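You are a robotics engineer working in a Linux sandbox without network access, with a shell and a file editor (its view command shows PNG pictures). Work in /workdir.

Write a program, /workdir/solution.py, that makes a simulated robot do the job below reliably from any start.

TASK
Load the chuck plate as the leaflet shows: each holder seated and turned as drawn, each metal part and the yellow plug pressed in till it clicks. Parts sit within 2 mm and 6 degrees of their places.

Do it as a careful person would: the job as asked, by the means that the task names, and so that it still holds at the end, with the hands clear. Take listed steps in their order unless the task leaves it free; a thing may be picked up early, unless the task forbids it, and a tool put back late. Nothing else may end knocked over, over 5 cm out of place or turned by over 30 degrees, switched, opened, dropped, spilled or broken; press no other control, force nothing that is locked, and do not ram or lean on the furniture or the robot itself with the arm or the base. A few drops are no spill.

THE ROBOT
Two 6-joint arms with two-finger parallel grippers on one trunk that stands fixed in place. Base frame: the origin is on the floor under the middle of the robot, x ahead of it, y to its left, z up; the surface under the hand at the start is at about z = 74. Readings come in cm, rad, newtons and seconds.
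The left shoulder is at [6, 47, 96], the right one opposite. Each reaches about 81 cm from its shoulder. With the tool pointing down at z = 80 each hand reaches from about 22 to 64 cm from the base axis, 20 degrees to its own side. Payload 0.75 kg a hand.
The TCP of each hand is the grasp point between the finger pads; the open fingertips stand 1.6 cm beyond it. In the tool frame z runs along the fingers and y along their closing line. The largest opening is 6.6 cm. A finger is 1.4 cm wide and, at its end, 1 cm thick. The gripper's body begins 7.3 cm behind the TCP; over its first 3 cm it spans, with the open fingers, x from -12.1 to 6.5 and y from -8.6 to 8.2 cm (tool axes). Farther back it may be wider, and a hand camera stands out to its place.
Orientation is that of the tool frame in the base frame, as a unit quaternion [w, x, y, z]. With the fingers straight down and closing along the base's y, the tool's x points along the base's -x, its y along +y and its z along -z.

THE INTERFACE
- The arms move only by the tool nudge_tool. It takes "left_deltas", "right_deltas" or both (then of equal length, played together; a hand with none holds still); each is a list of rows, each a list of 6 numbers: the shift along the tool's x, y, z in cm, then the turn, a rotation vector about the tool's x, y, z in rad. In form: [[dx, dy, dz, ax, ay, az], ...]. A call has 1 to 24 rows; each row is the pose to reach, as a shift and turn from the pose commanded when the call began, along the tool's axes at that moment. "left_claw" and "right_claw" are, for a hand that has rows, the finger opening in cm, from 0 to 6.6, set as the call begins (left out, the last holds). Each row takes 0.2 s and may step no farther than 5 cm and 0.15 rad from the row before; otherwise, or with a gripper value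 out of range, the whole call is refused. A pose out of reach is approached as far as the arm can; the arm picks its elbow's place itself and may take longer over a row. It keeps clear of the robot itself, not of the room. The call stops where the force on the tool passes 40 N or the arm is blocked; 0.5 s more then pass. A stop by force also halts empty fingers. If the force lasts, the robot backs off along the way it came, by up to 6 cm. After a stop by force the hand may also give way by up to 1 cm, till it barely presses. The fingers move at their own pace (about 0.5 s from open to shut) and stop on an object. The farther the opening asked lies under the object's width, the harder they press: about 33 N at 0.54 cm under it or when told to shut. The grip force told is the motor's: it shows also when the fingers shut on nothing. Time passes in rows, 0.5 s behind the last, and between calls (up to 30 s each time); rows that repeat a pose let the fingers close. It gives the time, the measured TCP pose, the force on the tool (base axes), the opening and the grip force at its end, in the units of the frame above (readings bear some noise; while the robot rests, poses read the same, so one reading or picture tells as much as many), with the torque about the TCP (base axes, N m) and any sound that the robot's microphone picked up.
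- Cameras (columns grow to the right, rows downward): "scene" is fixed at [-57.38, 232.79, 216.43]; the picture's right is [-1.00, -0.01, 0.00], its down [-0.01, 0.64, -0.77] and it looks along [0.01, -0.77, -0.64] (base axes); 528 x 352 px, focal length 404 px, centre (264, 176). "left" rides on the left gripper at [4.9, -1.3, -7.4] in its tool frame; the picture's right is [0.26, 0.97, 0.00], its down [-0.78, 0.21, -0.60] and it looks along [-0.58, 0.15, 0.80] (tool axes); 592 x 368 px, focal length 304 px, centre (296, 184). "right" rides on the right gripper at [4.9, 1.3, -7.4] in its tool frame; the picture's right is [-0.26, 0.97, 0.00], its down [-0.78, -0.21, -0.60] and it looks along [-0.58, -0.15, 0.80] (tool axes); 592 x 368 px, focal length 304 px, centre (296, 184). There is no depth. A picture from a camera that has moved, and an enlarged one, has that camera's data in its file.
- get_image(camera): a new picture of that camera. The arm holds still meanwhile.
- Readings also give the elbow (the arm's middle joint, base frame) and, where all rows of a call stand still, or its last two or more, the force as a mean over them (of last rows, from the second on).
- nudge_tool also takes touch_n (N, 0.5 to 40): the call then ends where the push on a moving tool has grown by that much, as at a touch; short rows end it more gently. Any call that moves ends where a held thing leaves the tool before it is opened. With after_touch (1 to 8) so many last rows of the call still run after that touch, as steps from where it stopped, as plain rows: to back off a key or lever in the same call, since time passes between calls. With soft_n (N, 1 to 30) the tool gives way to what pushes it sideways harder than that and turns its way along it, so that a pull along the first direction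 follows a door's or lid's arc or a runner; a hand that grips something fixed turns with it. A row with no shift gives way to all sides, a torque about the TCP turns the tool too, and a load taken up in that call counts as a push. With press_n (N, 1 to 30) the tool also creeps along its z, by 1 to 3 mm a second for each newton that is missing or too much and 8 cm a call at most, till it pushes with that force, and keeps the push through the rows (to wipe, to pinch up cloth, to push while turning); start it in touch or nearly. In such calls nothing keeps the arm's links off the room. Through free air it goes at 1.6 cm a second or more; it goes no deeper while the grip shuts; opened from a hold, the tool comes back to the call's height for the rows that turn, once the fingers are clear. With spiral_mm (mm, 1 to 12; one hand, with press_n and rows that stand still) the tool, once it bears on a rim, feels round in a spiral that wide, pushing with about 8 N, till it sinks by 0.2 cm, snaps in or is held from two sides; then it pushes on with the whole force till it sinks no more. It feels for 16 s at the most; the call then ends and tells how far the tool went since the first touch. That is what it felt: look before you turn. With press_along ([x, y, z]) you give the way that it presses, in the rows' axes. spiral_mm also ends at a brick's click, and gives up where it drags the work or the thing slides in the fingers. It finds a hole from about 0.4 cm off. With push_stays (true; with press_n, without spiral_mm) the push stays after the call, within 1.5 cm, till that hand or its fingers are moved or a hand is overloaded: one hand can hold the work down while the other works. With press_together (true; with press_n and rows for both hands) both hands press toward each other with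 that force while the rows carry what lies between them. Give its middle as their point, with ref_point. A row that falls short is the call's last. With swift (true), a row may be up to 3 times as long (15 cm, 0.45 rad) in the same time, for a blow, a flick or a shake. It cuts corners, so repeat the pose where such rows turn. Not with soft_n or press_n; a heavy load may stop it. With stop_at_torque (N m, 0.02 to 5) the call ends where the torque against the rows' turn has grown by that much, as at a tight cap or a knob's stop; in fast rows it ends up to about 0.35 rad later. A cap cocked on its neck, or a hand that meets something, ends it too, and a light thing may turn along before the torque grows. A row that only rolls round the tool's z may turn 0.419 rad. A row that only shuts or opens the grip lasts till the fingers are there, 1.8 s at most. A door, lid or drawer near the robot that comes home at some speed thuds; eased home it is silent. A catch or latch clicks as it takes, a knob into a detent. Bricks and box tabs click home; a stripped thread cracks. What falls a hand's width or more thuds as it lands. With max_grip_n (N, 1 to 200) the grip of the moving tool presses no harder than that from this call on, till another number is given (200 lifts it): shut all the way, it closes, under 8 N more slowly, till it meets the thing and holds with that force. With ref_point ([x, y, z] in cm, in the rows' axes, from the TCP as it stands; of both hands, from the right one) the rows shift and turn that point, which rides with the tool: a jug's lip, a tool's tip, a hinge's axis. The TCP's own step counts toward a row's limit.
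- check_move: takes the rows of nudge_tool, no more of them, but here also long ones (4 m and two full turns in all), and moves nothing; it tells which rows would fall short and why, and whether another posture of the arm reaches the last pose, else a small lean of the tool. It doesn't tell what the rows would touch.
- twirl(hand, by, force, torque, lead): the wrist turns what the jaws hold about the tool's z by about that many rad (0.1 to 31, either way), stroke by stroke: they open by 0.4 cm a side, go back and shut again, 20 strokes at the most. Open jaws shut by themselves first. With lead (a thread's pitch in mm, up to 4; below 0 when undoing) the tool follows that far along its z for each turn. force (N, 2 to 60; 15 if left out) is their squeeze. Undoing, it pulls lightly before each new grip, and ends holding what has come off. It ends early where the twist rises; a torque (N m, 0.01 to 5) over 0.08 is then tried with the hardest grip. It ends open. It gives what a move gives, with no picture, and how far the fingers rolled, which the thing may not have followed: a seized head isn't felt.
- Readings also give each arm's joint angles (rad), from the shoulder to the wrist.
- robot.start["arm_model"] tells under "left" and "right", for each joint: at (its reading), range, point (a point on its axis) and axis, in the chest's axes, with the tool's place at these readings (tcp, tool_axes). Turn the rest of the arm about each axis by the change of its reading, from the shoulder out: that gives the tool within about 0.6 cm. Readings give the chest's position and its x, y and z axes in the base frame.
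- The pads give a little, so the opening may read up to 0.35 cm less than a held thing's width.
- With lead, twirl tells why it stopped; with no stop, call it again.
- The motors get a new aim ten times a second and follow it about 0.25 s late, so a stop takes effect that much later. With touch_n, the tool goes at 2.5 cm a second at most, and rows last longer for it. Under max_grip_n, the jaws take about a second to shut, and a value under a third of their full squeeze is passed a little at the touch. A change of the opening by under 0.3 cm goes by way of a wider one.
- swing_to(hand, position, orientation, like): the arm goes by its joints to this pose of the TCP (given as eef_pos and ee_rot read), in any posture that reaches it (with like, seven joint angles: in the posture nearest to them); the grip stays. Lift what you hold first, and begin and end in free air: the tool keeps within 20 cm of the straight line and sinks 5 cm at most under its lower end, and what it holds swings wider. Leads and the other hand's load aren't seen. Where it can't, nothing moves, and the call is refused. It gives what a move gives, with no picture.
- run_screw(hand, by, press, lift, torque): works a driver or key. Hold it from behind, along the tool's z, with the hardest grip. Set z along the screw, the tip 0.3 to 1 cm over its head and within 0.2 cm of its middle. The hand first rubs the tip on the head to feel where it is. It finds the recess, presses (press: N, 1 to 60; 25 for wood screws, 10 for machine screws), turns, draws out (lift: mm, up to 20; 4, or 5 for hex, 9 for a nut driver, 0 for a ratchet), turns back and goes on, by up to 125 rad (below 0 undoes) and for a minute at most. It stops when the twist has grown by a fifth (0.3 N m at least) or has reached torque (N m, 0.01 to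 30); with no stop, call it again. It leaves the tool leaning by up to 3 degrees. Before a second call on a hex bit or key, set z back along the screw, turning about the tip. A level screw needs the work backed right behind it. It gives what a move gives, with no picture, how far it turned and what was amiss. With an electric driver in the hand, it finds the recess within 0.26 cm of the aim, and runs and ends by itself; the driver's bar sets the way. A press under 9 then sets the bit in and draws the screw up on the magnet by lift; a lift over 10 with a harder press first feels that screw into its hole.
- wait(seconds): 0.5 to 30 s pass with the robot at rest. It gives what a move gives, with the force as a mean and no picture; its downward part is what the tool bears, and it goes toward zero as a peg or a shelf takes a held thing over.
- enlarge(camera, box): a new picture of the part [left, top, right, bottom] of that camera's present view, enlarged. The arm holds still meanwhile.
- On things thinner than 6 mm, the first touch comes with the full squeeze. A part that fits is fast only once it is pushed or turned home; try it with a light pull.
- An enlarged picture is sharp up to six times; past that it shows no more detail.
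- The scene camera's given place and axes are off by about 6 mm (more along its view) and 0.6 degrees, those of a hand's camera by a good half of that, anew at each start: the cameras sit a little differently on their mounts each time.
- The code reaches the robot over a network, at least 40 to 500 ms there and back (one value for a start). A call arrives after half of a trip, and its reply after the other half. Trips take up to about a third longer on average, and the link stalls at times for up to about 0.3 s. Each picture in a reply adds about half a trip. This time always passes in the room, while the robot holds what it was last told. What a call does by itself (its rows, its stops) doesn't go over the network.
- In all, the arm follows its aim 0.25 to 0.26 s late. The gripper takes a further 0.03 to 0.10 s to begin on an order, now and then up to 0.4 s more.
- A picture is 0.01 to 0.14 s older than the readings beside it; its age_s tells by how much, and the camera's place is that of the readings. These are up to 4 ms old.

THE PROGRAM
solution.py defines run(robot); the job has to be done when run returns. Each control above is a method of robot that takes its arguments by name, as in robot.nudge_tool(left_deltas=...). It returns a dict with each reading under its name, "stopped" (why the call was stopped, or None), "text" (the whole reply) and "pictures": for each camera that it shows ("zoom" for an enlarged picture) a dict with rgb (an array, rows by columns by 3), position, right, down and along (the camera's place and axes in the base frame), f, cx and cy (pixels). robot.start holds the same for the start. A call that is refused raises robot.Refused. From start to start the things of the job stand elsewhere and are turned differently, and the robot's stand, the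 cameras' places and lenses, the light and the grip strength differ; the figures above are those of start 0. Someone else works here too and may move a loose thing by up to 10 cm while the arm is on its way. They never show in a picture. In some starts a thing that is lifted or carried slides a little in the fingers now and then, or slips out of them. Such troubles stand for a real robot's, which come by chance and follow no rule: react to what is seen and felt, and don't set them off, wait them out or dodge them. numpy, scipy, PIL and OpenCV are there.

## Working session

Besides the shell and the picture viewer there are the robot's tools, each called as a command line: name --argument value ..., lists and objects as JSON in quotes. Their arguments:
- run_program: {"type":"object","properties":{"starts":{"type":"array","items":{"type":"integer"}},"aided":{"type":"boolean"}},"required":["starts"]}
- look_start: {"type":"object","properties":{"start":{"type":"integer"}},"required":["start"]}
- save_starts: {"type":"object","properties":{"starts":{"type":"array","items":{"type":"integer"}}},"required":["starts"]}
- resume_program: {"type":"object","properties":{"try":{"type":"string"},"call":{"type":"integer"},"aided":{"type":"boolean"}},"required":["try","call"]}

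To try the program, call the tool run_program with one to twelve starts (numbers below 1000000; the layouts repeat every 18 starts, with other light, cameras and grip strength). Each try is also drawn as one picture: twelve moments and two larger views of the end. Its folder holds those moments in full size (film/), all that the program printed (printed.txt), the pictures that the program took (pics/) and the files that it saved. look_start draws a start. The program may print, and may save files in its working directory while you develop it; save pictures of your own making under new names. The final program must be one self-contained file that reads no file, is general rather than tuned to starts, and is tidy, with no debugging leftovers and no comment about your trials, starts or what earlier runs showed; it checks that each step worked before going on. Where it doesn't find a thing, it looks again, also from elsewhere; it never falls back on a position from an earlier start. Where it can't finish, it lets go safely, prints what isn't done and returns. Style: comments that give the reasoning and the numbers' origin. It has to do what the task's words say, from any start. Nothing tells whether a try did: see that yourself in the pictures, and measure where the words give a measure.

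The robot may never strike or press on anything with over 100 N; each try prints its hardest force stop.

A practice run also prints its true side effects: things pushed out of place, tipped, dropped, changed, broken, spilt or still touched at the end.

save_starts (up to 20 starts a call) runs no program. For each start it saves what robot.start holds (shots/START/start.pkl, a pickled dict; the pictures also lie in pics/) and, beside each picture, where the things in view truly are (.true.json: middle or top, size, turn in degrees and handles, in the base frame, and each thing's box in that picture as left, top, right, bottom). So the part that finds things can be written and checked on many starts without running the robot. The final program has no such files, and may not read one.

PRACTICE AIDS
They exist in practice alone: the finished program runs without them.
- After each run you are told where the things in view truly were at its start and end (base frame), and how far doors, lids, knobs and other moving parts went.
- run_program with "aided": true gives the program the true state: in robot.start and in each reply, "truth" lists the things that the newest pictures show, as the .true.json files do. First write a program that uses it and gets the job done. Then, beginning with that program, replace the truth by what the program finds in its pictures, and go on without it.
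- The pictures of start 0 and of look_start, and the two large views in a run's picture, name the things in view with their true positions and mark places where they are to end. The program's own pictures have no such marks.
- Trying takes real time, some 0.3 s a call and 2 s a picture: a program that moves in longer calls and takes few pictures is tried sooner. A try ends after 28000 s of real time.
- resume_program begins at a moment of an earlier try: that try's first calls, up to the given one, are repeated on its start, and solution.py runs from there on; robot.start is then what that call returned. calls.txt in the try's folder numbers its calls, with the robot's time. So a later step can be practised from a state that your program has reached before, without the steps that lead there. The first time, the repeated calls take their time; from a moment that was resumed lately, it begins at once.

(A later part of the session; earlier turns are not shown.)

run_program --starts '[145,146,147,148,149,150]'

```text
start 145: the program ran to its end; ended at 1214 s after 477 calls; force stops 0; side effects: none; picture: runs/051_start145/film.png
truly, at the start (base frame, cm): sprung holder middle [57.8, 14.2, 79.0], turned -4.0 degrees; sprung holder middle [58.9, 5.7, 79.0], turned 56.0 degrees; sprung holder middle [60.6, 28.7, 79.0], turned -107.0 degrees; slit block middle [61.2, -21.1, 79.1], turned 143.0 degrees; brass comb middle [52.2, -21.5, 78.3], turned -108.0 degrees; dovetail punch middle [47.0, -5.7, 78.8], turned 74.0 degrees; brown mailer front wall middle [30.0, -76.0, 74.1], turned to -0.0 degrees (shut 90.0, open 0.0); brown mailer middle [38.1, -76.0, 74.1], turned -90.0 degrees; brown mailer left front ear middle [30.1, -65.0, 74.1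], turned to -0.0 degrees (shut 90.0, open 0.0); brown mailer left outer wall middle [38.1, -64.0, 74.1], turned to -0.0 degrees (shut 90.0, open 0.0); brown mailer left wall top middle [38.1, -60.8, 74.1], turned to 0.0 degrees (shut 90.0, open 0.0); brown mailer back wall middle [46.3, -76.0, 74.1], turned to -0.0 degrees (shut 90.0, open 0.0); brown mailer right front ear middle [30.1, -87.0, 74.1], turned to -0.0 degrees (shut 90.0, open 0.0); brown mailer left inner wall middle [38.1, -57.6, 74.1], turned to 0.0 degrees (shut 90.0, open 0.0); brown mailer left back ear middle [46.1, -65.0, 74.1], turned to 0.0 degrees (shut 90.0, open 0.0); brown mailer right outer wall middle [38.1, -88.0, 74.1], turned to -0.0 degrees (shut 90.0, open 0.0)
truly, at the end (base frame, cm): sprung holder middle [36.5, 18.5, 80.8], turned 0.0 degrees; sprung holder middle [36.5, -8.5, 80.8], turned 0.0 degrees; sprung holder middle [36.5, 9.5, 80.8], turned -90.0 degrees; slit block middle [36.5, 18.5, 88.5], turned -180.0 degrees; brass comb middle [36.5, 9.5, 86.7], turned -90.0 degrees; dovetail punch middle [36.5, -8.5, 87.2], turned 180.0 degrees; blanking plug middle [36.5, 0.5, 80.4], turned 163.0 degrees; blue parts case middle [34.0, -46.0, 74.8], turned -8.0 degrees; brown mailer left inner wall middle [38.1, -57.6, 74.1], turned to 0.0 degrees (shut 90.0, open 0.0); red parts case middle [48.0, -45.5, 74.8], turned 7.0 degrees; brown mailer left wall top middle [38.1, -60.8, 74.1], turned to 0.0 degrees (shut 90.0, open 0.0); brown mailer left outer wall middle [38.1, -64.0, 74.1], turned to -0.0 degrees (shut 90.0, open 0.0); brown mailer left front ear middle [30.1, -65.0, 74.1], turned to -0.0 degrees (shut 90.0, open 0.0); brown mailer left back ear middle [46.1, -65.0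, 74.1], turned to 0.0 degrees (shut 90.0, open 0.0)
truly, parts that move: brown mailer front wall turns from 90 (shut) to 0 (open) degrees: -0 at the start, -0 to -0 on the way, -0 at the end; brown mailer left front ear turns from 90 (shut) to 0 (open) degrees: -0 at the start, -0 to -0 on the way, -0 at the end; brown mailer left outer wall turns from 90 (shut) to 0 (open) degrees: -0 at the start, -0 to -0 on the way, -0 at the end; brown mailer left wall top turns from 90 (shut) to 0 (open) degrees: 0 at the start, 0 to 0 on the way, 0 at the end; brown mailer back wall turns from 90 (shut) to 0 (open) degrees: -0 at the start, -0 to -0 on the way, -0 at the end; brown mailer right front ear turns from 90 (shut) to 0 (open) degrees: -0 at the start, -0 to -0 on the way, -0 at the end; brown mailer left inner wall turns from 90 (shut) to 0 (open) degrees: 0 at the start, 0 to 0 on the way, 0 at the end; brown mailer left back ear turns from 90 (shut) to 0 (open) degrees: 0 at the start, 0 to 0 on the way, 0 at the end
DROP holder [ 0.9 13.4 12. ] [-0.   -0.02  1.  ]
the holder slipped out of the fingers
the holder has not reached its place
DROP slit block [ 25.6 -26.1   5.1] [-0.01  0.    1.  ]
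the slit block has slid in the fingers
DROP dovetail punch [ 11.4 -12.   10.2] [0.09 0.11 0.99]
the dovetail punch slipped out of the fingers
the dovetail punch has not reached its place
DROP brass comb [ 19.5 -24.6  13.2] [-0.01 -0.02  1.  ]
the brass comb slipped out of the fingers
the brass comb has not reached its place
DROP plug [  1.2 -18.1  21.6] [ 0. -0.  1.]
the plug slipped out of the fingers
the plug has not reached its place
The chuck plate is loaded.

start 146: the program ran to its end; ended at 2610 s after 736 calls; force stops 0; side effects: load slit on the floor; picture: runs/051_start146/film.png
truly, at the start (base frame, cm): sprung holder middle [60.8, 5.2, 79.0], turned -161.0 degrees; sprung holder middle [46.3, -6.3, 80.0], turned 15.0 degrees; sprung holder middle [54.0, -8.5, 80.0], turned -162.0 degrees; slit block middle [30.3, -25.9, 80.1], turned 178.0 degrees; brass comb middle [62.9, -23.2, 75.3], turned -178.0 degrees; dovetail punch middle [47.3, -30.8, 78.8], turned -38.0 degrees; blanking plug middle [38.0, -22.0, 77.0], turned -125.0 degrees; chuck plate middle [35.7, 0.0, 77.9], turned -90.0 degrees; blue parts case middle [34.0, -51.0, 74.8], turned -8.0 degrees; chuck kit board middle [42.0, -2.0, 76.9], turned -90.0 degrees; red parts case middle [48.0, -50.5, 74.8], turned 7.0 degrees; brown mailer left inner wall middle [38.1, -62.6, 74.1], turned to 0.0 degrees (shut 90.0, open 0.0)
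truly, at the end (base frame, cm): sprung holder middle [36.5, 13.5, 80.8], turned -180.0 degrees; sprung holder middle [36.5, -13.5, 80.8], turned 0.0 degrees; sprung holder middle [36.5, 4.5, 80.8], turned -90.0 degrees; slit block middle [-14.3, -31.2, 1.3], turned -175.0 degrees; brass comb middle [36.5, 4.5, 86.7], turned -90.0 degrees; dovetail punch middle [36.5, -13.5, 87.2], turned 0.0 degrees; blanking plug middle [36.5, -4.5, 80.4], turned 115.0 degrees; blue parts case middle [34.0, -51.0, 74.8], turned -8.0 degrees; red parts case middle [48.0, -50.5, 74.8], turned 7.0 degrees; brown mailer left inner wall middle [38.1, -62.6, 74.1], turned to 0.0 degrees (shut 90.0, open 0.0); brown mailer left wall top middle [38.1, -65.8, 74.1], turned to 0.0 degrees (shut 90.0, open 0.0); brown mailer left outer wall middle [38.1, -69.0, 74.1], turned to -0.0 degrees (shut 90.0, open 0.0); brown mailer left front ear middle [30.1, -70.0, 74.1], turned to -0.0 degrees (shut 90.0, open 0.0); brown mailer left back ear middle [46.1, -70.0, 74.1], turned to 0.0 degrees (shut 90.0, open 0.0)
truly, parts that move: brown mailer left inner wall turns from 90 (shut) to 0 (open) degrees: 0 at the start, 0 to 0 on the way, 0 at the end; brown mailer left wall top turns from 90 (shut) to 0 (open) degrees: 0 at the start, 0 to 0 on the way, 0 at the end; brown mailer left outer wall turns from 90 (shut) to 0 (open) degrees: -0 at the start, -0 to -0 on the way, -0 at the end; brown mailer left back ear turns from 90 (shut) to 0 (open) degrees: 0 at the start, 0 to 0 on the way, 0 at the end; brown mailer left front ear turns from 90 (shut) to 0 (open) degrees: -0 at the start, -0 to -0 on the way, -0 at the end; brown mailer left lid wing turns from 90 (shut) to 0 (open) degrees: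 0 at the start, 0 to 0 on the way, 0 at the end; brown mailer back wall turns from 90 (shut) to 0 (open) degrees: -0 at the start, -0 to -0 on the way, -0 at the end; brown mailer lid turns from 90 (shut) to 0 (open) degrees: -0 at the start, -0 to -0 on the way, -0 at the end
DROP holder [10.6 -6.3  5.3] [-0.  0.  1.]
DROP brass comb [ 0.9  4.5 14.9] [-0. -0.  1.]
the brass comb slipped out of the fingers
the brass comb has not reached its place
DROP slit block [ 2.5  0.3 22.9] [0.02 0.01 1.  ]
the slit block slipped out of the fingers
the slit block has not reached its place
DROP dovetail punch [  0.8 -13.4  15.4] [-0.   -0.01  1.  ]
the dovetail punch slipped out of the fingers
the dovetail punch has not reached its place
DROP plug [ 0.9 -4.4  9. ] [ 0.01 -0.01  1.  ]
the plug slipped out of the fingers
the plug has not reached its place
Not done: the slit block at chuck 1

start 147: the program ran to its end; ended at 972 s after 400 calls; force stops 0; side effects: none; picture: runs/051_start147/film.png
truly, at the start (base frame, cm): sprung holder middle [58.5, 22.4, 79.0], turned 178.0 degrees; sprung holder middle [47.4, 6.2, 80.3], turned 166.0 degrees; sprung holder middle [58.9, -13.6, 79.0], turned -51.0 degrees; slit block middle [48.5, -17.4, 80.1], turned -171.0 degrees; brass comb middle [28.9, -35.9, 78.3], turned 105.0 degrees; dovetail punch middle [59.2, -30.2, 77.8], turned 6.0 degrees; blanking plug middle [45.0, -28.6, 77.0], turned 18.0 degrees; chuck plate middle [35.7, -5.0, 77.9], turned -90.0 degrees; chuck kit board middle [42.0, -7.0, 76.9], turned -90.0 degrees; blue parts case middle [34.0, -56.0, 74.8], turned -8.0 degrees; red parts case middle [48.0, -55.5, 74.8], turned 7.0 degrees; chuck plate leaflet middle [76.4, 0.4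, 87.3], turned -84.0 degrees
truly, at the end (base frame, cm): sprung holder middle [36.4, 8.5, 80.8], turned -180.0 degrees; sprung holder middle [36.5, -0.5, 80.8], turned 90.0 degrees; sprung holder middle [36.5, -18.5, 80.8], turned 0.0 degrees; slit block middle [36.4, 8.5, 88.5], turned 180.0 degrees; brass comb middle [36.5, -0.5, 86.7], turned 90.0 degrees; dovetail punch middle [36.5, -18.5, 87.2], turned 0.0 degrees; blanking plug middle [36.5, -9.5, 80.4], turned -64.0 degrees; blue parts case middle [34.0, -56.0, 74.8], turned -8.0 degrees; red parts case middle [48.0, -55.5, 74.8], turned 7.0 degrees; brown mailer left inner wall middle [38.1, -67.6, 74.1], turned to 0.0 degrees (shut 90.0, open 0.0); brown mailer left wall top middle [38.1, -70.8, 74.1], turned to 0.0 degrees (shut 90.0, open 0.0); brown mailer left outer wall middle [38.1, -74.0, 74.1], turned to -0.0 degrees (shut 90.0, open 0.0); brown mailer left front ear middle [30.1, -75.0, 74.1], turned to -0.0 degrees (shut 90.0, open 0.0)
truly, parts that move: brown mailer left inner wall turns from 90 (shut) to 0 (open) degrees: 0 at the start, 0 to 0 on the way, 0 at the end; brown mailer left wall top turns from 90 (shut) to 0 (open) degrees: 0 at the start, 0 to 0 on the way, 0 at the end; brown mailer left outer wall turns from 90 (shut) to 0 (open) degrees: -0 at the start, -0 to -0 on the way, -0 at the end; brown mailer left front ear turns from 90 (shut) to 0 (open) degrees: -0 at the start, -0 to -0 on the way, -0 at the end; brown mailer left back ear turns from 90 (shut) to 0 (open) degrees: 0 at the start, 0 to 0 on the way, 0 at the end; brown mailer left lid wing turns from 90 (shut) to 0 (open) degrees: 0 at the start, 0 to 0 on the way, 0 at the end; brown mailer back wall turns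 from 90 (shut) to 0 (open) degrees: -0 at the start, -0 to -0 on the way, -0 at the end
DROP holder [11.2 11.5 13.1] [-0.05  0.01  1.  ]
the holder slipped out of the fingers
the holder has not reached its place
DROP slit block [ 9.4 -4.  18.6] [-0.01  0.01  1.  ]
the slit block slipped out of the fingers
the slit block has not reached its place
the brass comb has slid in the fingers
DROP brass comb [ 0.7  4.5 14.6] [ 0. -0.  1.]
the brass comb slipped out of the fingers
the brass comb has not reached its place
things have moved near the plug
DROP plug [  9.2 -23.6   4.1] [-0.02  0.01  1.  ]
the plug slipped out of the fingers
The chuck plate is loaded.

start 148: the program ran to its end; ended at 1235 s after 475 calls; force stops 0; side effects: none; picture: runs/051_start148/film.png
truly, at the start (base frame, cm): sprung holder middle [59.5, 17.4, 79.0], turned 55.0 degrees; sprung holder middle [59.2, 28.5, 79.0], turned -79.0 degrees; sprung holder middle [50.7, 9.0, 80.0], turned -151.0 degrees; slit block middle [40.9, -13.2, 80.1], turned -163.0 degrees; brass comb middle [46.5, -3.7, 78.3], turned -23.0 degrees; dovetail punch middle [61.3, 6.5, 77.8], turned -158.0 degrees; blanking plug middle [55.2, -16.1, 77.0], turned 84.0 degrees; chuck plate middle [35.7, 15.0, 77.9], turned -90.0 degrees; chuck kit board middle [42.0, 13.0, 76.9], turned -90.0 degrees; blue parts case middle [34.0, -36.0, 74.8], turned -8.0 degrees; red parts case middle [48.0, -35.5, 74.8], turned 7.0 degrees
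truly, at the end (base frame, cm): sprung holder middle [36.5, 1.5, 80.8], turned 0.0 degrees; sprung holder middle [36.5, 28.4, 80.8], turned -180.0 degrees; sprung holder middle [36.5, 19.5, 80.8], turned -90.0 degrees; slit block middle [36.5, 28.4, 88.5], turned -180.0 degrees; brass comb middle [36.5, 19.5, 86.7], turned 90.0 degrees; dovetail punch middle [36.5, 1.5, 87.2], turned 180.0 degrees; blanking plug middle [36.5, 10.5, 80.4], turned 103.0 degrees; brown mailer left inner wall middle [38.1, -47.6, 74.1], turned to 0.0 degrees (shut 90.0, open 0.0); brown mailer left wall top middle [38.1, -50.8, 74.1], turned to 0.0 degrees (shut 90.0, open 0.0); blue parts case middle [34.0, -36.0, 74.8], turned -8.0 degrees; brown mailer left front ear middle [30.1, -55.0, 74.1], turned to -0.0 degrees (shut 90.0, open 0.0); brown mailer left outer wall middle [38.1, -54.0, 74.1], turned to -0.0 degrees (shut 90.0, open 0.0); brown mailer left back ear middle [46.1, -55.0, 74.1], turned to 0.0 degrees (shut 90.0, open 0.0); red parts case middle [48.0, -35.5, 74.8], turned 7.0 degrees; brown mailer front wall middle [30.0, -66.0, 74.1], turned to -0.0 degrees (shut 90.0, open 0.0); brown mailer middle [38.1, -66.0, 74.1], turned -90.0 degrees
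truly, parts that move: brown mailer left inner wall turns from 90 (shut) to 0 (open) degrees: 0 at the start, 0 to 0 on the way, 0 at the end; brown mailer left wall top turns from 90 (shut) to 0 (open) degrees: 0 at the start, 0 to 0 on the way, 0 at the end; brown mailer left front ear turns from 90 (shut) to 0 (open) degrees: -0 at the start, -0 to -0 on the way, -0 at the end; brown mailer left outer wall turns from 90 (shut) to 0 (open) degrees: -0 at the start, -0 to -0 on the way, -0 at the end; brown mailer left back ear turns from 90 (shut) to 0 (open) degrees: 0 at the start, 0 to 0 on the way, 0 at the end; brown mailer front wall turns from 90 (shut) to 0 (open) degrees: -0 at the start, -0 to -0 on the way, -0 at the end; brown mailer lid turns from 90 (shut) to 0 (open) degrees: -0 at the start, -0 to -0 on the way, -0 at the end; brown mailer back wall turns from 90 (shut) to 0 (open) degrees: -0 at the start, -0 to -0 on the way, -0 at the end
DROP holder [13.  11.8 13.3] [0.04 0.03 1.  ]
the holder slipped out of the fingers
the holder has not reached its place
the holder is not where it was
DROP slit block [ -5.5 -23.4  10.2] [-0. -0.  1.]
the slit block slipped out of the fingers
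the slit block has not reached its place
DROP dovetail punch [  1.  -13.6  15.5] [-0.  0.  1.]
the dovetail punch slipped out of the fingers
the dovetail punch has not reached its place
DROP brass comb [ 0.7  4.5 14.6] [0. 0. 1.]
the brass comb slipped out of the fingers
the brass comb has not reached its place
DROP plug [ 19.7 -31.1   5.9] [-0.04  0.    1.  ]
the plug slipped out of the fingers
The chuck plate is loaded.

start 149: the program ran to its end; ended at 1482 s after 564 calls; force stops 0; side effects: none; picture: runs/051_start149/film.png
truly, at the start (base frame, cm): sprung holder middle [47.3, 26.4, 79.0], turned 125.0 degrees; sprung holder middle [44.9, 5.0, 77.9], turned -55.0 degrees; sprung holder middle [59.7, 12.7, 79.0], turned -63.0 degrees; slit block middle [36.6, -44.3, 75.3], turned 0.0 degrees; brass comb middle [54.4, -6.1, 78.3], turned 108.0 degrees; dovetail punch middle [47.8, -33.0, 78.8], turned -53.0 degrees; blanking plug middle [54.9, -14.7, 77.0], turned 136.0 degrees; chuck plate middle [35.7, -5.0, 77.9], turned -90.0 degrees; chuck kit board middle [42.0, -7.0, 76.9], turned -90.0 degrees
truly, at the end (base frame, cm): sprung holder middle [36.5, 8.5, 80.8], turned -180.0 degrees; sprung holder middle [36.5, -18.5, 80.8], turned 180.0 degrees; sprung holder middle [36.5, -0.5, 80.8], turned 90.0 degrees; slit block middle [36.5, 8.5, 88.5], turned -180.0 degrees; brass comb middle [36.5, -0.5, 86.7], turned 90.0 degrees; dovetail punch middle [36.5, -18.5, 87.2], turned 0.0 degrees; blanking plug middle [36.5, -9.5, 80.4], turned 28.0 degrees; blue parts case middle [34.0, -56.0, 74.8], turned -8.0 degrees; red parts case middle [48.0, -55.5, 74.8], turned 7.0 degrees; brown mailer left inner wall middle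 [38.1, -67.6, 74.1], turned to 0.0 degrees (shut 90.0, open 0.0); brown mailer left wall top middle [38.1, -70.8, 74.1], turned to 0.0 degrees (shut 90.0, open 0.0); brown mailer left outer wall middle [38.1, -74.0, 74.1], turned to -0.0 degrees (shut 90.0, open 0.0); brown mailer left front ear middle [30.1, -75.0, 74.1], turned to -0.0 degrees (shut 90.0, open 0.0)
truly, parts that move: brown mailer left inner wall turns from 90 (shut) to 0 (open) degrees: 0 at the start, 0 to 0 on the way, 0 at the end; brown mailer left outer wall turns from 90 (shut) to 0 (open) degrees: -0 at the start, -0 to -0 on the way, -0 at the end; brown mailer left front ear turns from 90 (shut) to 0 (open) degrees: -0 at the start, -0 to -0 on the way, -0 at the end; brown mailer left back ear turns from 90 (shut) to 0 (open) degrees: 0 at the start, 0 to 0 on the way, 0 at the end; brown mailer left lid wing turns from 90 (shut) to 0 (open) degrees: 0 at the start, 0 to 0 on the way, 0 at the end; brown mailer front wall turns from 90 (shut) to 0 (open) degrees: -0 at the start, -0 to -0 on the way, -0 at the end; brown mailer left wall top turns from 90 (shut) to 0 (open) degrees: 0 at the start, 0 to 0 on the way, 0 at the end; brown mailer back wall turns from 90 (shut) to 0 (open) degrees: -0 at the start, -0 to -0 on the way, -0 at the end
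DROP holder [20.8 15.  13.9] [-0.  0.  1.]
the holder slipped out of the fingers
the holder has not reached its place
DROP slit block [  6.2 -22.8   7.3] [ 0. -0.  1.]
the slit block has slid in the fingers
DROP dovetail punch [  0.9 -13.6  16.4] [-0.   -0.01  1.  ]
the dovetail punch slipped out of the fingers
the dovetail punch has not reached its place
DROP plug [14.1 -7.1 11. ] [-0.03  0.01  1.  ]
the plug slipped out of the fingers
the plug has not reached its place
The chuck plate is loaded.

start 150: the program ran to its end; ended at 1667 s after 689 calls; force stops 1, the hardest at 40 N; side effects: load punch was dropped, not set down; load comb was dropped, not set down; picture: runs/051_start150/film.png
truly, at the start (base frame, cm): sprung holder middle [50.6, 7.3, 80.0], turned 180.0 degrees; sprung holder middle [65.7, 32.7, 79.0], turned -89.0 degrees; sprung holder middle [68.2, 12.2, 76.5], turned 151.0 degrees; slit block middle [49.5, -14.9, 80.1], turned 89.0 degrees; brass comb middle [32.7, -18.2, 78.3], turned -118.0 degrees; dovetail punch middle [54.0, -21.6, 78.8], turned -111.0 degrees; blanking plug middle [55.4, -15.5, 77.0], turned -23.0 degrees; blue parts case middle [39.0, -41.0, 74.8], turned -8.0 degrees; chuck plate middle [40.7, 10.0, 77.9], turned -90.0 degrees
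truly, at the end (base frame, cm): sprung holder middle [41.5, 23.5, 80.8], turned 180.0 degrees; sprung holder middle [41.5, 14.5, 80.8], turned -90.0 degrees; sprung holder middle [41.5, -3.5, 80.8], turned 179.0 degrees; slit block middle [41.5, 23.5, 88.5], turned -180.0 degrees; brass comb middle [41.5, 14.5, 86.7], turned 90.0 degrees; dovetail punch middle [41.5, -3.5, 87.2], turned 179.0 degrees; blanking plug middle [41.5, 5.5, 80.4], turned -107.0 degrees; blue parts case middle [39.0, -41.0, 74.8], turned -8.0 degrees; brown mailer left inner wall middle [43.1, -52.6, 74.1], turned to 0.0 degrees (shut 90.0, open 0.0); brown mailer left front ear middle [35.1, -59.9, 74.1], turned to -0.0 degrees (shut 90.0, open 0.0); brown mailer left wall top middle [43.1, -55.7, 74.1], turned to 0.0 degrees (shut 90.0, open 0.0); brown mailer left outer wall middle [43.1, -59.0, 74.1], turned to -0.0 degrees (shut 90.0, open 0.0); red parts case middle [53.0, -40.5, 74.8], turned 7.0 degrees; brown mailer front wall middle [35.0, -71.0, 74.1], turned to -0.0 degrees (shut 90.0, open 0.0); brown mailer middle [43.1, -71.0, 74.1], turned -90.0 degrees
truly, parts that move: brown mailer left inner wall turns from 90 (shut) to 0 (open) degrees: 0 at the start, 0 to 0 on the way, 0 at the end; brown mailer left front ear turns from 90 (shut) to 0 (open) degrees: -0 at the start, -0 to -0 on the way, -0 at the end; brown mailer left wall top turns from 90 (shut) to 0 (open) degrees: 0 at the start, 0 to 0 on the way, 0 at the end; brown mailer left outer wall turns from 90 (shut) to 0 (open) degrees: -0 at the start, -0 to -0 on the way, -0 at the end; brown mailer left back ear turns from 90 (shut) to 0 (open) degrees: 0 at the start, 0 to 0 on the way, 0 at the end; brown mailer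 front wall turns from 90 (shut) to 0 (open) degrees: -0 at the start, -0 to -0 on the way, -0 at the end; brown mailer left lid wing turns from 90 (shut) to 0 (open) degrees: 0 at the start, 0 to 0 on the way, 0 at the end; brown mailer tuck flap turns from 90 (shut) to 0 (open) degrees: -0 at the start, -0 to -0 on the way, -0 at the end
DROP holder [ 9.6 -2.1 12.7] [0.01 0.   1.  ]
the holder slipped out of the fingers
the holder has not reached its place
DROP slit block [  8.9 -25.    6.3] [0. 0. 1.]
DROP brass comb [ -4.5 -22.4  16.6] [-0.05 -0.12  0.99]
the brass comb slipped out of the fingers
the brass comb has not reached its place
DROP dovetail punch [  3.3 -21.3  20. ] [0.21 0.14 0.97]
the dovetail punch slipped out of the fingers
the dovetail punch has not reached its place
DROP plug [ 0.8 -4.4 10.1] [-0.  0.  1.]
the plug slipped out of the fingers
the plug has not reached its place
things have moved near the plug
the plug has slid in the fingers
the plug has slid in the fingers
the plug is not where it was
The chuck plate is loaded.
```

```bash
cd /workdir; sed -n 1,150p src/b_shapes.py; cat src/d_vision.py
```

```text
# ----------------------------------------------------------------------------------------------
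# Shapes.  The kit's sizes were measured in enlarged pictures, with the plate (37 x 11.6 cm) as
# the scale.  Where the things stand is found anew in every run.
# ----------------------------------------------------------------------------------------------

def box(x, y, z):
    """Corners of a box.  Each side is a pair (from, to), or a half width."""
    return grid(*[(-side, side) if np.isscalar(side) else side for side in (x, y, z)])


def ring(radius, z, count=24):
    angle = np.arange(count) * 2 * np.pi / count
    return np.c_[radius * np.cos(angle), radius * np.sin(angle), np.full(count, float(z))]


def octagon(x, y, cut, heights):
    """Corners of an upright block with half widths x and y whose corners are cut off."""
    return np.vstack([box(x, y - cut, heights), box(x - cut, y, heights)])


def half_turned(points):
    return [points, points * [-1, -1, 1]]


def quarter_turned(points):
    return [points @ about(EZ, k * np.pi / 2) for k in range(4)]


def creases(corners):
    """The edges of a convex solid: their ends, and the normals of the faces that meet there."""
    hull = ConvexHull(corners)
    for k, neighbours in enumerate(hull.neighbors):
        for m in neighbours[neighbours > k]:
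            one, other = hull.equations[[k, m], :3]
            if one @ other < 0.9999:
                yield *corners[np.intersect1d(hull.simplices[k], hull.simplices[m])], one, other


def skin(corner_sets, spacing):
    """Points on convex solids, for tests of clearance: their corners, and so many more that no
    spot of their faces is farther than `spacing` from one.
    """
    spots = []
    for corners in corner_sets:
        for triangle in corners[ConvexHull(corners).simplices]:
            n = int(norm(triangle - np.roll(triangle, 1, 0)).max() / spacing * 2) + 1
            shares = [(i, j, n - i - j) for i in range(n + 1) for j in range(n + 1 - i)]
            spots.append(np.array(shares) @ triangle / n)
    spots, points = np.vstack(spots), [*np.unique(np.vstack(corner_sets), axis=0)]
    away = cdist(spots, points).min(1)
    while away.max() > spacing:
        points.append(spots[away.argmax()])
        away = np.minimum(away, norm(spots - points[-1]))
    return np.array(points)


def inside(columns, low, high):
    """The numbers of the points that lie in a box.  For speed, the points come as columns."""
    some = np.nonzero((columns[2] > float(low[2])) & (columns[2] < float(high[2])))[0]
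    for k in (0, 1):
        values = columns[k, some]
        some = some[(values > float(low[k])) & (values < float(high[k]))]
    return some


class Solids:
    """Convex solids, each held as the planes that bound it."""

    def __init__(self, corner_sets):
        self.corners = [np.asarray(c, float) for c in corner_sets]
        self.planes = [np.unique(ConvexHull(c).equations.round(5), axis=0).astype(np.float32)
                       for c in self.corners]
        self.low = np.array([c.min(0) for c in self.corners])
        self.high = np.array([c.max(0) for c in self.corners])
        self.bounds = box(*zip(self.low.min(0), self.high.max(0)))

    def entry(self, eye, points, swell=-0.03):
        """At what share of the way from the eye to each point a solid is met; 1 if none is.

        The solids are shrunk a little unless told otherwise, so that none hides its own edges.
        """
        rays = (points - eye).astype(np.float32)
        middles, radii = (self.low + self.high) / 2 - eye, norm(self.high - self.low) / 2 + swell
        near = (middles ** 2).sum(1) - np.maximum(unit(rays) @ middles.T, 0) ** 2 < radii ** 2
        share = np.ones(len(points), np.float32)
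        for k in np.nonzero(near.any(0))[0]:
            some, planes = np.nonzero(near[:, k])[0], self.planes[k]
            slope = planes[:, :3] @ rays[some].T + 1e-9
            cut = (swell - planes[:, :3] @ eye - planes[:, 3])[:, None] / slope
            enter = np.where(slope < 0, cut, 0).max(0, initial=0)
            leave = np.where(slope > 0, cut, 1).min(0, initial=1)
            share[some] = np.minimum(share[some], np.where(enter < leave, enter, 1))
        return share

    def gaps(self, columns, within):
        """Each point's distance from the solids (a lower bound; below 0 inside), up to `within`."""
        gaps = np.full(columns.shape[1], within, np.float32)
        for planes, low, high in zip(self.planes, self.low, self.high):
            some = inside(columns, low - within, high + within)
            heights = planes[:, :3] @ columns[:, some] + planes[:, 3:]
            gaps[some] = np.minimum(gaps[some], heights.max(0))
        return gaps


class Shape:
    """The edges that a thing shows in a picture, and the solids that hide what lies behind it.

    Each edge point keeps its direction and the normals of the two faces that meet there.  An
    edge between two facets of a round body shows only as the body's outline.
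    """

    def __init__(self, spacing):
        self.spacing = spacing
        self.rows, self.pieces, self.sketches = [], [], {}

    def edge(self, a, b, one, other, piece=-1):
        length = norm(b - a)
        count = max(1, round(min(length / self.spacing, 12 + length / 0.8)))
        for share in (np.arange(count) + 0.5) / count:
            self.rows.append(np.r_[a + share * (b - a), (b - a) / length, one, other,
                                   length / count, piece])

    def mark(self, loop, normal):
        """An outline drawn on a face, such as a screw's head or the rim of a hole."""
        for a, b in zip(loop, np.roll(loop, 1, axis=0)):
            self.edge(a, b, normal, normal)

    def disc(self, middle, normal, radius, count):
        across = unit(np.cross(normal, [0.3, 0.5, 0.7]))
        axes = np.c_[across, np.cross(normal, across), normal]
        # The polygon's sides are sampled in their middles, which are to lie on the circle.
        self.mark(ring(radius / np.cos(np.pi / count), 0, count) @ axes.T + middle, normal)

    def solid(self, corners):
        for a, b, one, other in creases(corners):
            self.edge(a, b, one, other, len(self.pieces))
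        self.pieces.append(corners)

    def lathe(self, *profile):
        """A convex round piece about the z axis, from pairs of radius and height."""
        self.solid(np.vstack([ring(radius, z) for radius, z in profile]))

    def finish(self):
        self.solids, rows = Solids(self.pieces), np.array(self.rows)
        for k, planes in enumerate(self.solids.planes):
            # No edge shows inside another piece, nor where two pieces join in one flat face.
            heights = rows[:, :3] @ planes[:, :3].T + planes[:, 3]
            flush = np.maximum(rows[:, 6:9] @ planes[:, :3].T, rows[:, 9:12] @ planes[:, :3].T)
            seam = ((heights > -0.01) & (flush > 0.999)).any(1) & (heights.max(1) < 0.01)
            rows = rows[~(seam | (heights.max(1) < -0.01)) | np.isin(rows[:, 13], (k, -1))]
# ----------------------------------------------------------------------------------------------
# Seeing.  The metal things mirror the table and the board, so their colours tell little, but
# their edges are sharp.  A search tries many poses against maps of edges; a fit then draws the
# best ones onto the edges to a fraction of a pixel.
# ----------------------------------------------------------------------------------------------

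DIRECTIONS = 12             # edges are sorted by direction, in steps of 15 degrees
MAP_UNIT = 120              # a search holds dozens of maps, so they are kept as bytes
RANDOM = np.random.default_rng(0)


class Picture:
    def __init__(self, data):
        self.rgb, self.focal = data['rgb'], data['f']
        self.centre = np.array([data['cx'], data['cy']]) - 0.5      # pixel 0 spans 0 to 1
        self.size = np.array(self.rgb.shape[1::-1])

    def tone(self):
        """The root of the colours, in which an edge in the shade is as strong as a lit one."""
        return cv2.GaussianBlur(np.sqrt(self.rgb.astype(np.float32) / 255), (0, 0), 0.7)

    def project(self, seen):
        return self.focal * seen[..., :2] / np.maximum(seen[..., 2:], 0.5) + self.centre

    def holds(self, pixels, margin=4):
        return ((pixels > margin) & (pixels < self.size - 1 - margin)).all(-1)


def across_edges(seen, tangents):
    """The normals in the picture of edges given in the camera's frame, scaled by foreshortening."""
    along = tangents[..., :2] - seen[..., :2] * tangents[..., 2:] / np.maximum(seen[..., 2:], 0.5)
    return along[..., ::-1] * [-1, 1]


def direction_of(normals):
    return np.round(np.arctan2(normals[..., 1], normals[..., 0]) / np.pi * DIRECTIONS
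                    ).astype(int) % DIRECTIONS


def first_met(eye, points, screens, swell=-0.03):
    """As Solids.entry, for a list of solids with their poses."""
    share = np.ones(len(points))
    for solids, T in screens:
        back = inverse(T)
        share = np.minimum(share, solids.entry(carry(back, eye), carry(back, points), swell))
    return share


def screens_of(bodies):
    return [(body.shape.solids, body.pose) for body in bodies]


class Shot:
    """The pictures that a hand's camera took from one pose: the whole view, then enlargements."""

    def __init__(self, arm, picture, other_arm):
        self.pictures = [Picture(picture)]
        self.pose, self.covariance = arm.camera()
        # The own fingers ride with the camera, so they are kept in its frame.
        self.fingers = [(solids, inverse(self.pose) @ T) for solids, T in arm.fingers()]
        self.others = other_arm.parts()

    def sees(self, points, screens):
        """Which points nothing hides.  The robot's parts are taken 1.5 mm larger for safety."""
        robot = [(solids, self.pose @ T) for solids, T in self.fingers] + self.others
        eye = self.pose[:3, 3]
        return np.minimum(first_met(eye, points, robot, 0.15), first_met(eye, points, screens)) >= 1

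    def covers(self, points, screens, margin=4):
        """Which points lie in the whole view, with nothing in front of them."""
        seen, whole = carry(inverse(self.pose), points), self.pictures[0]
        covered = (seen[:, 2] > 2) & whole.holds(whole.project(seen), margin)
        covered[covered] = self.sees(points[covered], screens)
        return covered

    def edges(self, body, screens):
        """The numbers of the body's edge points that are in sight in the whole view."""
        some = body.shape.showing(carry(inverse(body.pose), self.pose[:3, 3]))
        return some[self.covers(carry(body.pose, body.shape.points[some]), screens)]

    def edge_map(self, tolerance):
        """For each direction and pixel, how much an edge there speaks for a pose.

        A clear edge within the tolerance counts about 0.7.  The mean of the surroundings is taken
        off, so that print and clutter count no more than a blank, or what the fingers hide.
        """
        picture = self.pictures[0]
        tone = picture.tone()
        gx, gy = (cv2.Sobel(tone, -1, *order) / 8 for order in ((1, 0), (0, 1)))
        xx, yy, xy = (gx * gx).sum(2), (gy * gy).sum(2), (gx * gy).sum(2)
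        strength, angle = np.sqrt(xx + yy), np.arctan2(2 * xy, xx - yy) / 2
        # The grain sets the median, and an edge is to stand well above it.
        strength = strength ** 2 / (strength ** 2 + (0.006 + 2 * np.median(strength)) ** 2)
        hidden = np.zeros(tone.shape[:2], np.uint8)
        for solids, T in self.fingers:
            for corners in solids.corners:
                outline = picture.project(carry(T, corners)).astype(np.int32)
                cv2.fillConvexPoly(hidden, cv2.convexHull(outline), 1)
        free = 1 - cv2.dilate(hidden, np.ones((15, 15), np.uint8))
        free[[0, -1]] = free[:, [0, -1]] = 0
        reach = cv2.getStructuringElement(cv2.MORPH_ELLIPSE, (2 * tolerance - 1,) * 2)
        layers = np.zeros((DIRECTIONS, *free.shape), np.int8)
        for k, layer in enumerate(layers):
            match = free * strength * cv2.pow(np.cos(angle - k * np.pi / DIRECTIONS), 20)
            match = cv2.GaussianBlur(cv2.dilate(match, reach), (0, 0), 0.5 * tolerance)
            match -= cv2.blur(match, (12 * tolerance + 9,) * 2)
            layer[:] = np.rint(MAP_UNIT * free * match)
        return layers

    def evidence(self, edge_map, points, tangents, shifts):
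        """The map's value at each edge point, for each shift of the points: (..., shifts)."""
        picture, back = self.pictures[0], inverse(self.pose)
        seen = carry(back, points).astype(np.float32)
        layer = direction_of(across_edges(seen, tangents @ back[:3, :3].T))
        shifts = (shifts @ back[:3, :3].T).astype(np.float32)
        scale = picture.focal / np.maximum(seen[..., 2:] + shifts[:, 2], 0.5)
        column, row = (np.clip((seen[..., k, None] + shifts[:, k]) * scale
                               + np.float32(picture.centre[k] + 0.5), 0, picture.size[k] - 1
                               ).astype(np.int32) for k in (0, 1))
        width, height = picture.size
        row += (layer * height).astype(np.int32)[..., None]
        return edge_map.take(row * int(width) + column) * np.float32(1 / MAP_UNIT)


def nearest_edges(tone, pixels, normals, reach):
    """How far along each normal the picture's edge lies, and how clear it is (0 to 1)."""
    steps = np.arange(-reach - 1, reach + 1.01, 0.5)
    profile = 0
    for aside in (-1.2, 0, 1.2):                     # three parallel lines even out the grain
        at = pixels + aside * normals[:, ::-1] * [-1, 1]
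        at = (at[:, None] + steps[:, None] * normals[:, None]).astype(np.float32)
        profile = profile + cv2.remap(tone, at, None, cv2.INTER_LINEAR,
                                      borderMode=cv2.BORDER_REPLICATE) / 3
    slope = norm(profile[:, 2:] - profile[:, :-2])
    left, middle, right, steps = slope[:, :-2], slope[:, 1:-1], slope[:, 2:], steps[2:-2]
    merit = ((middle >= right) & (middle > left)) * np.minimum(middle, 0.06) * np.exp(
        -(steps / reach) ** 2)
    best = np.arange(len(pixels)), merit.argmax(1)
    peak = 0.25 * (left - right)[best] / np.minimum((left - 2 * middle + right)[best], -1e-6)
    clear = np.clip((middle[best] - 0.006) / 0.03, 0, 1) * (merit[best] > 0)
    return steps[best[1]] + np.clip(peak, -0.25, 0.25), clear


def fit(shots, bodies, free, screens, reaches=(5, 4, 3, 2, 2, 1.5)):
    """Draws the bodies' edges onto those of the shots, by least squares.

    `free` gives the prior covariance of each shot or body that may move.  Each of these gets
    `covariance` (afterwards) and `measured` (by the pictures alone).  Each body gets `seen`, the
    length of its edges in sight over all shots, and `found`, how much of that lies on an edge.
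    """
    slots = {item: slice(6 * k, 6 * k + 6) for k, item in enumerate(free)}
    priors = {item: item.pose for item in free}
    tones = {picture: picture.tone() for shot in shots for picture in shot.pictures}
    for count, reach in enumerate(reaches):
        if count in (0, len(reaches) // 2):
            sight = {(shot, body): shot.edges(body, screens + screens_of(
                [other for other in bodies if other is not body]))
                for shot in shots for body in bodies}
        normal, pull = np.zeros((6 * len(free),) * 2), np.zeros(6 * len(free))
        for body in bodies:
            body.seen = body.found = 1e-6
        for (shot, body), some in sight.items():
            relative = inverse(shot.pose) @ body.pose
            for picture in shot.pictures[::-1]:      # each point counts in its largest picture
                seen = carry(relative, body.shape.points[some])
                shown = picture.holds(picture.project(seen))
                used, seen, some = some[shown], seen[shown], some[~shown]
                if not len(used):
                    continue
                normals = across_edges(seen, body.shape.tangents[used] @ relative[:3, :3].T)
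                lengths, normals = body.shape.lengths[used] * norm(normals), unit(normals)
                pixels_per_cm = picture.focal / seen[:, 2]
                # Roundings and small errors of the shapes take up more pixels in a close view.
                blur = np.sqrt(1 + (np.median(pixels_per_cm) / 30) ** 2)
                offsets, clear = nearest_edges(tones[picture], picture.project(seen), normals,
                                               reach * blur)
                body.seen += lengths.sum()
                body.found += (lengths * np.minimum(2 * clear, 1))[np.abs(offsets) < blur].sum()
                # About eight pixels of an edge make one measurement that is good to half a pixel.
                weights = (clear * np.minimum(lengths * pixels_per_cm / 8, 1) / (0.5 * blur) ** 2
                           / (1 + (offsets / (0.3 * reach * blur)) ** 2))
                slopes = pixels_per_cm[:, None] * np.c_[
                    normals, -(normals * seen[:, :2]).sum(1) / seen[:, 2]] @ shot.pose[:3, :3].T
                points, rows = carry(shot.pose, seen), np.zeros((len(used), len(pull)))
                for item, sign in ((body, 1), (shot, -1)):
                    if item in free:
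                        rows[:, slots[item]] = sign * np.c_[
                            slopes, np.cross(points - item.pose[:3, 3], slopes)]
                normal += rows.T @ (rows * weights[:, None])
                pull += rows.T @ (weights * offsets)
        for item, slot in slots.items():
            item.measured = inverse(normal[slot, slot] + 1e-4 * np.eye(6))
            normal[slot, slot] += inverse(free[item])
            pull[slot] += inverse(free[item]) @ step_between(item.pose, priors[item])
        covariance = inverse(normal)
        for item, slot in slots.items():
            item.pose = stepped(item.pose, (covariance @ pull)[slot])
            item.covariance = covariance[slot, slot]


def home_in(merit, start, covariance, count=1500):
    """The best pose near `start`, by sampling ever more narrowly round the best samples so far."""
    steps = RANDOM.multivariate_normal(np.zeros(6), covariance, count)
    information = inverse(covariance)
    for shrink, tolerance in ((0.3, 5), (0.2, 5), (0.12, 3), (0.08, 3), (0.04, 2), (0.02, 2)):
        merits = merit(stepped(start, steps), tolerance)
        # Among poses that do about equally well, the one nearer to the start is preferred.
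        merits -= 0.01 * np.abs(merits).max() * ((steps @ information) * steps).sum(1) / 2
        best = steps[np.argsort(-merits)[:count // 60]]
        steps = best[RANDOM.integers(len(best), size=count)] + RANDOM.multivariate_normal(
            np.zeros(6), shrink ** 2 * covariance + 0.2 * np.cov(best.T), count)
        steps[:len(best)] = best
    return stepped(start, best[0])
```

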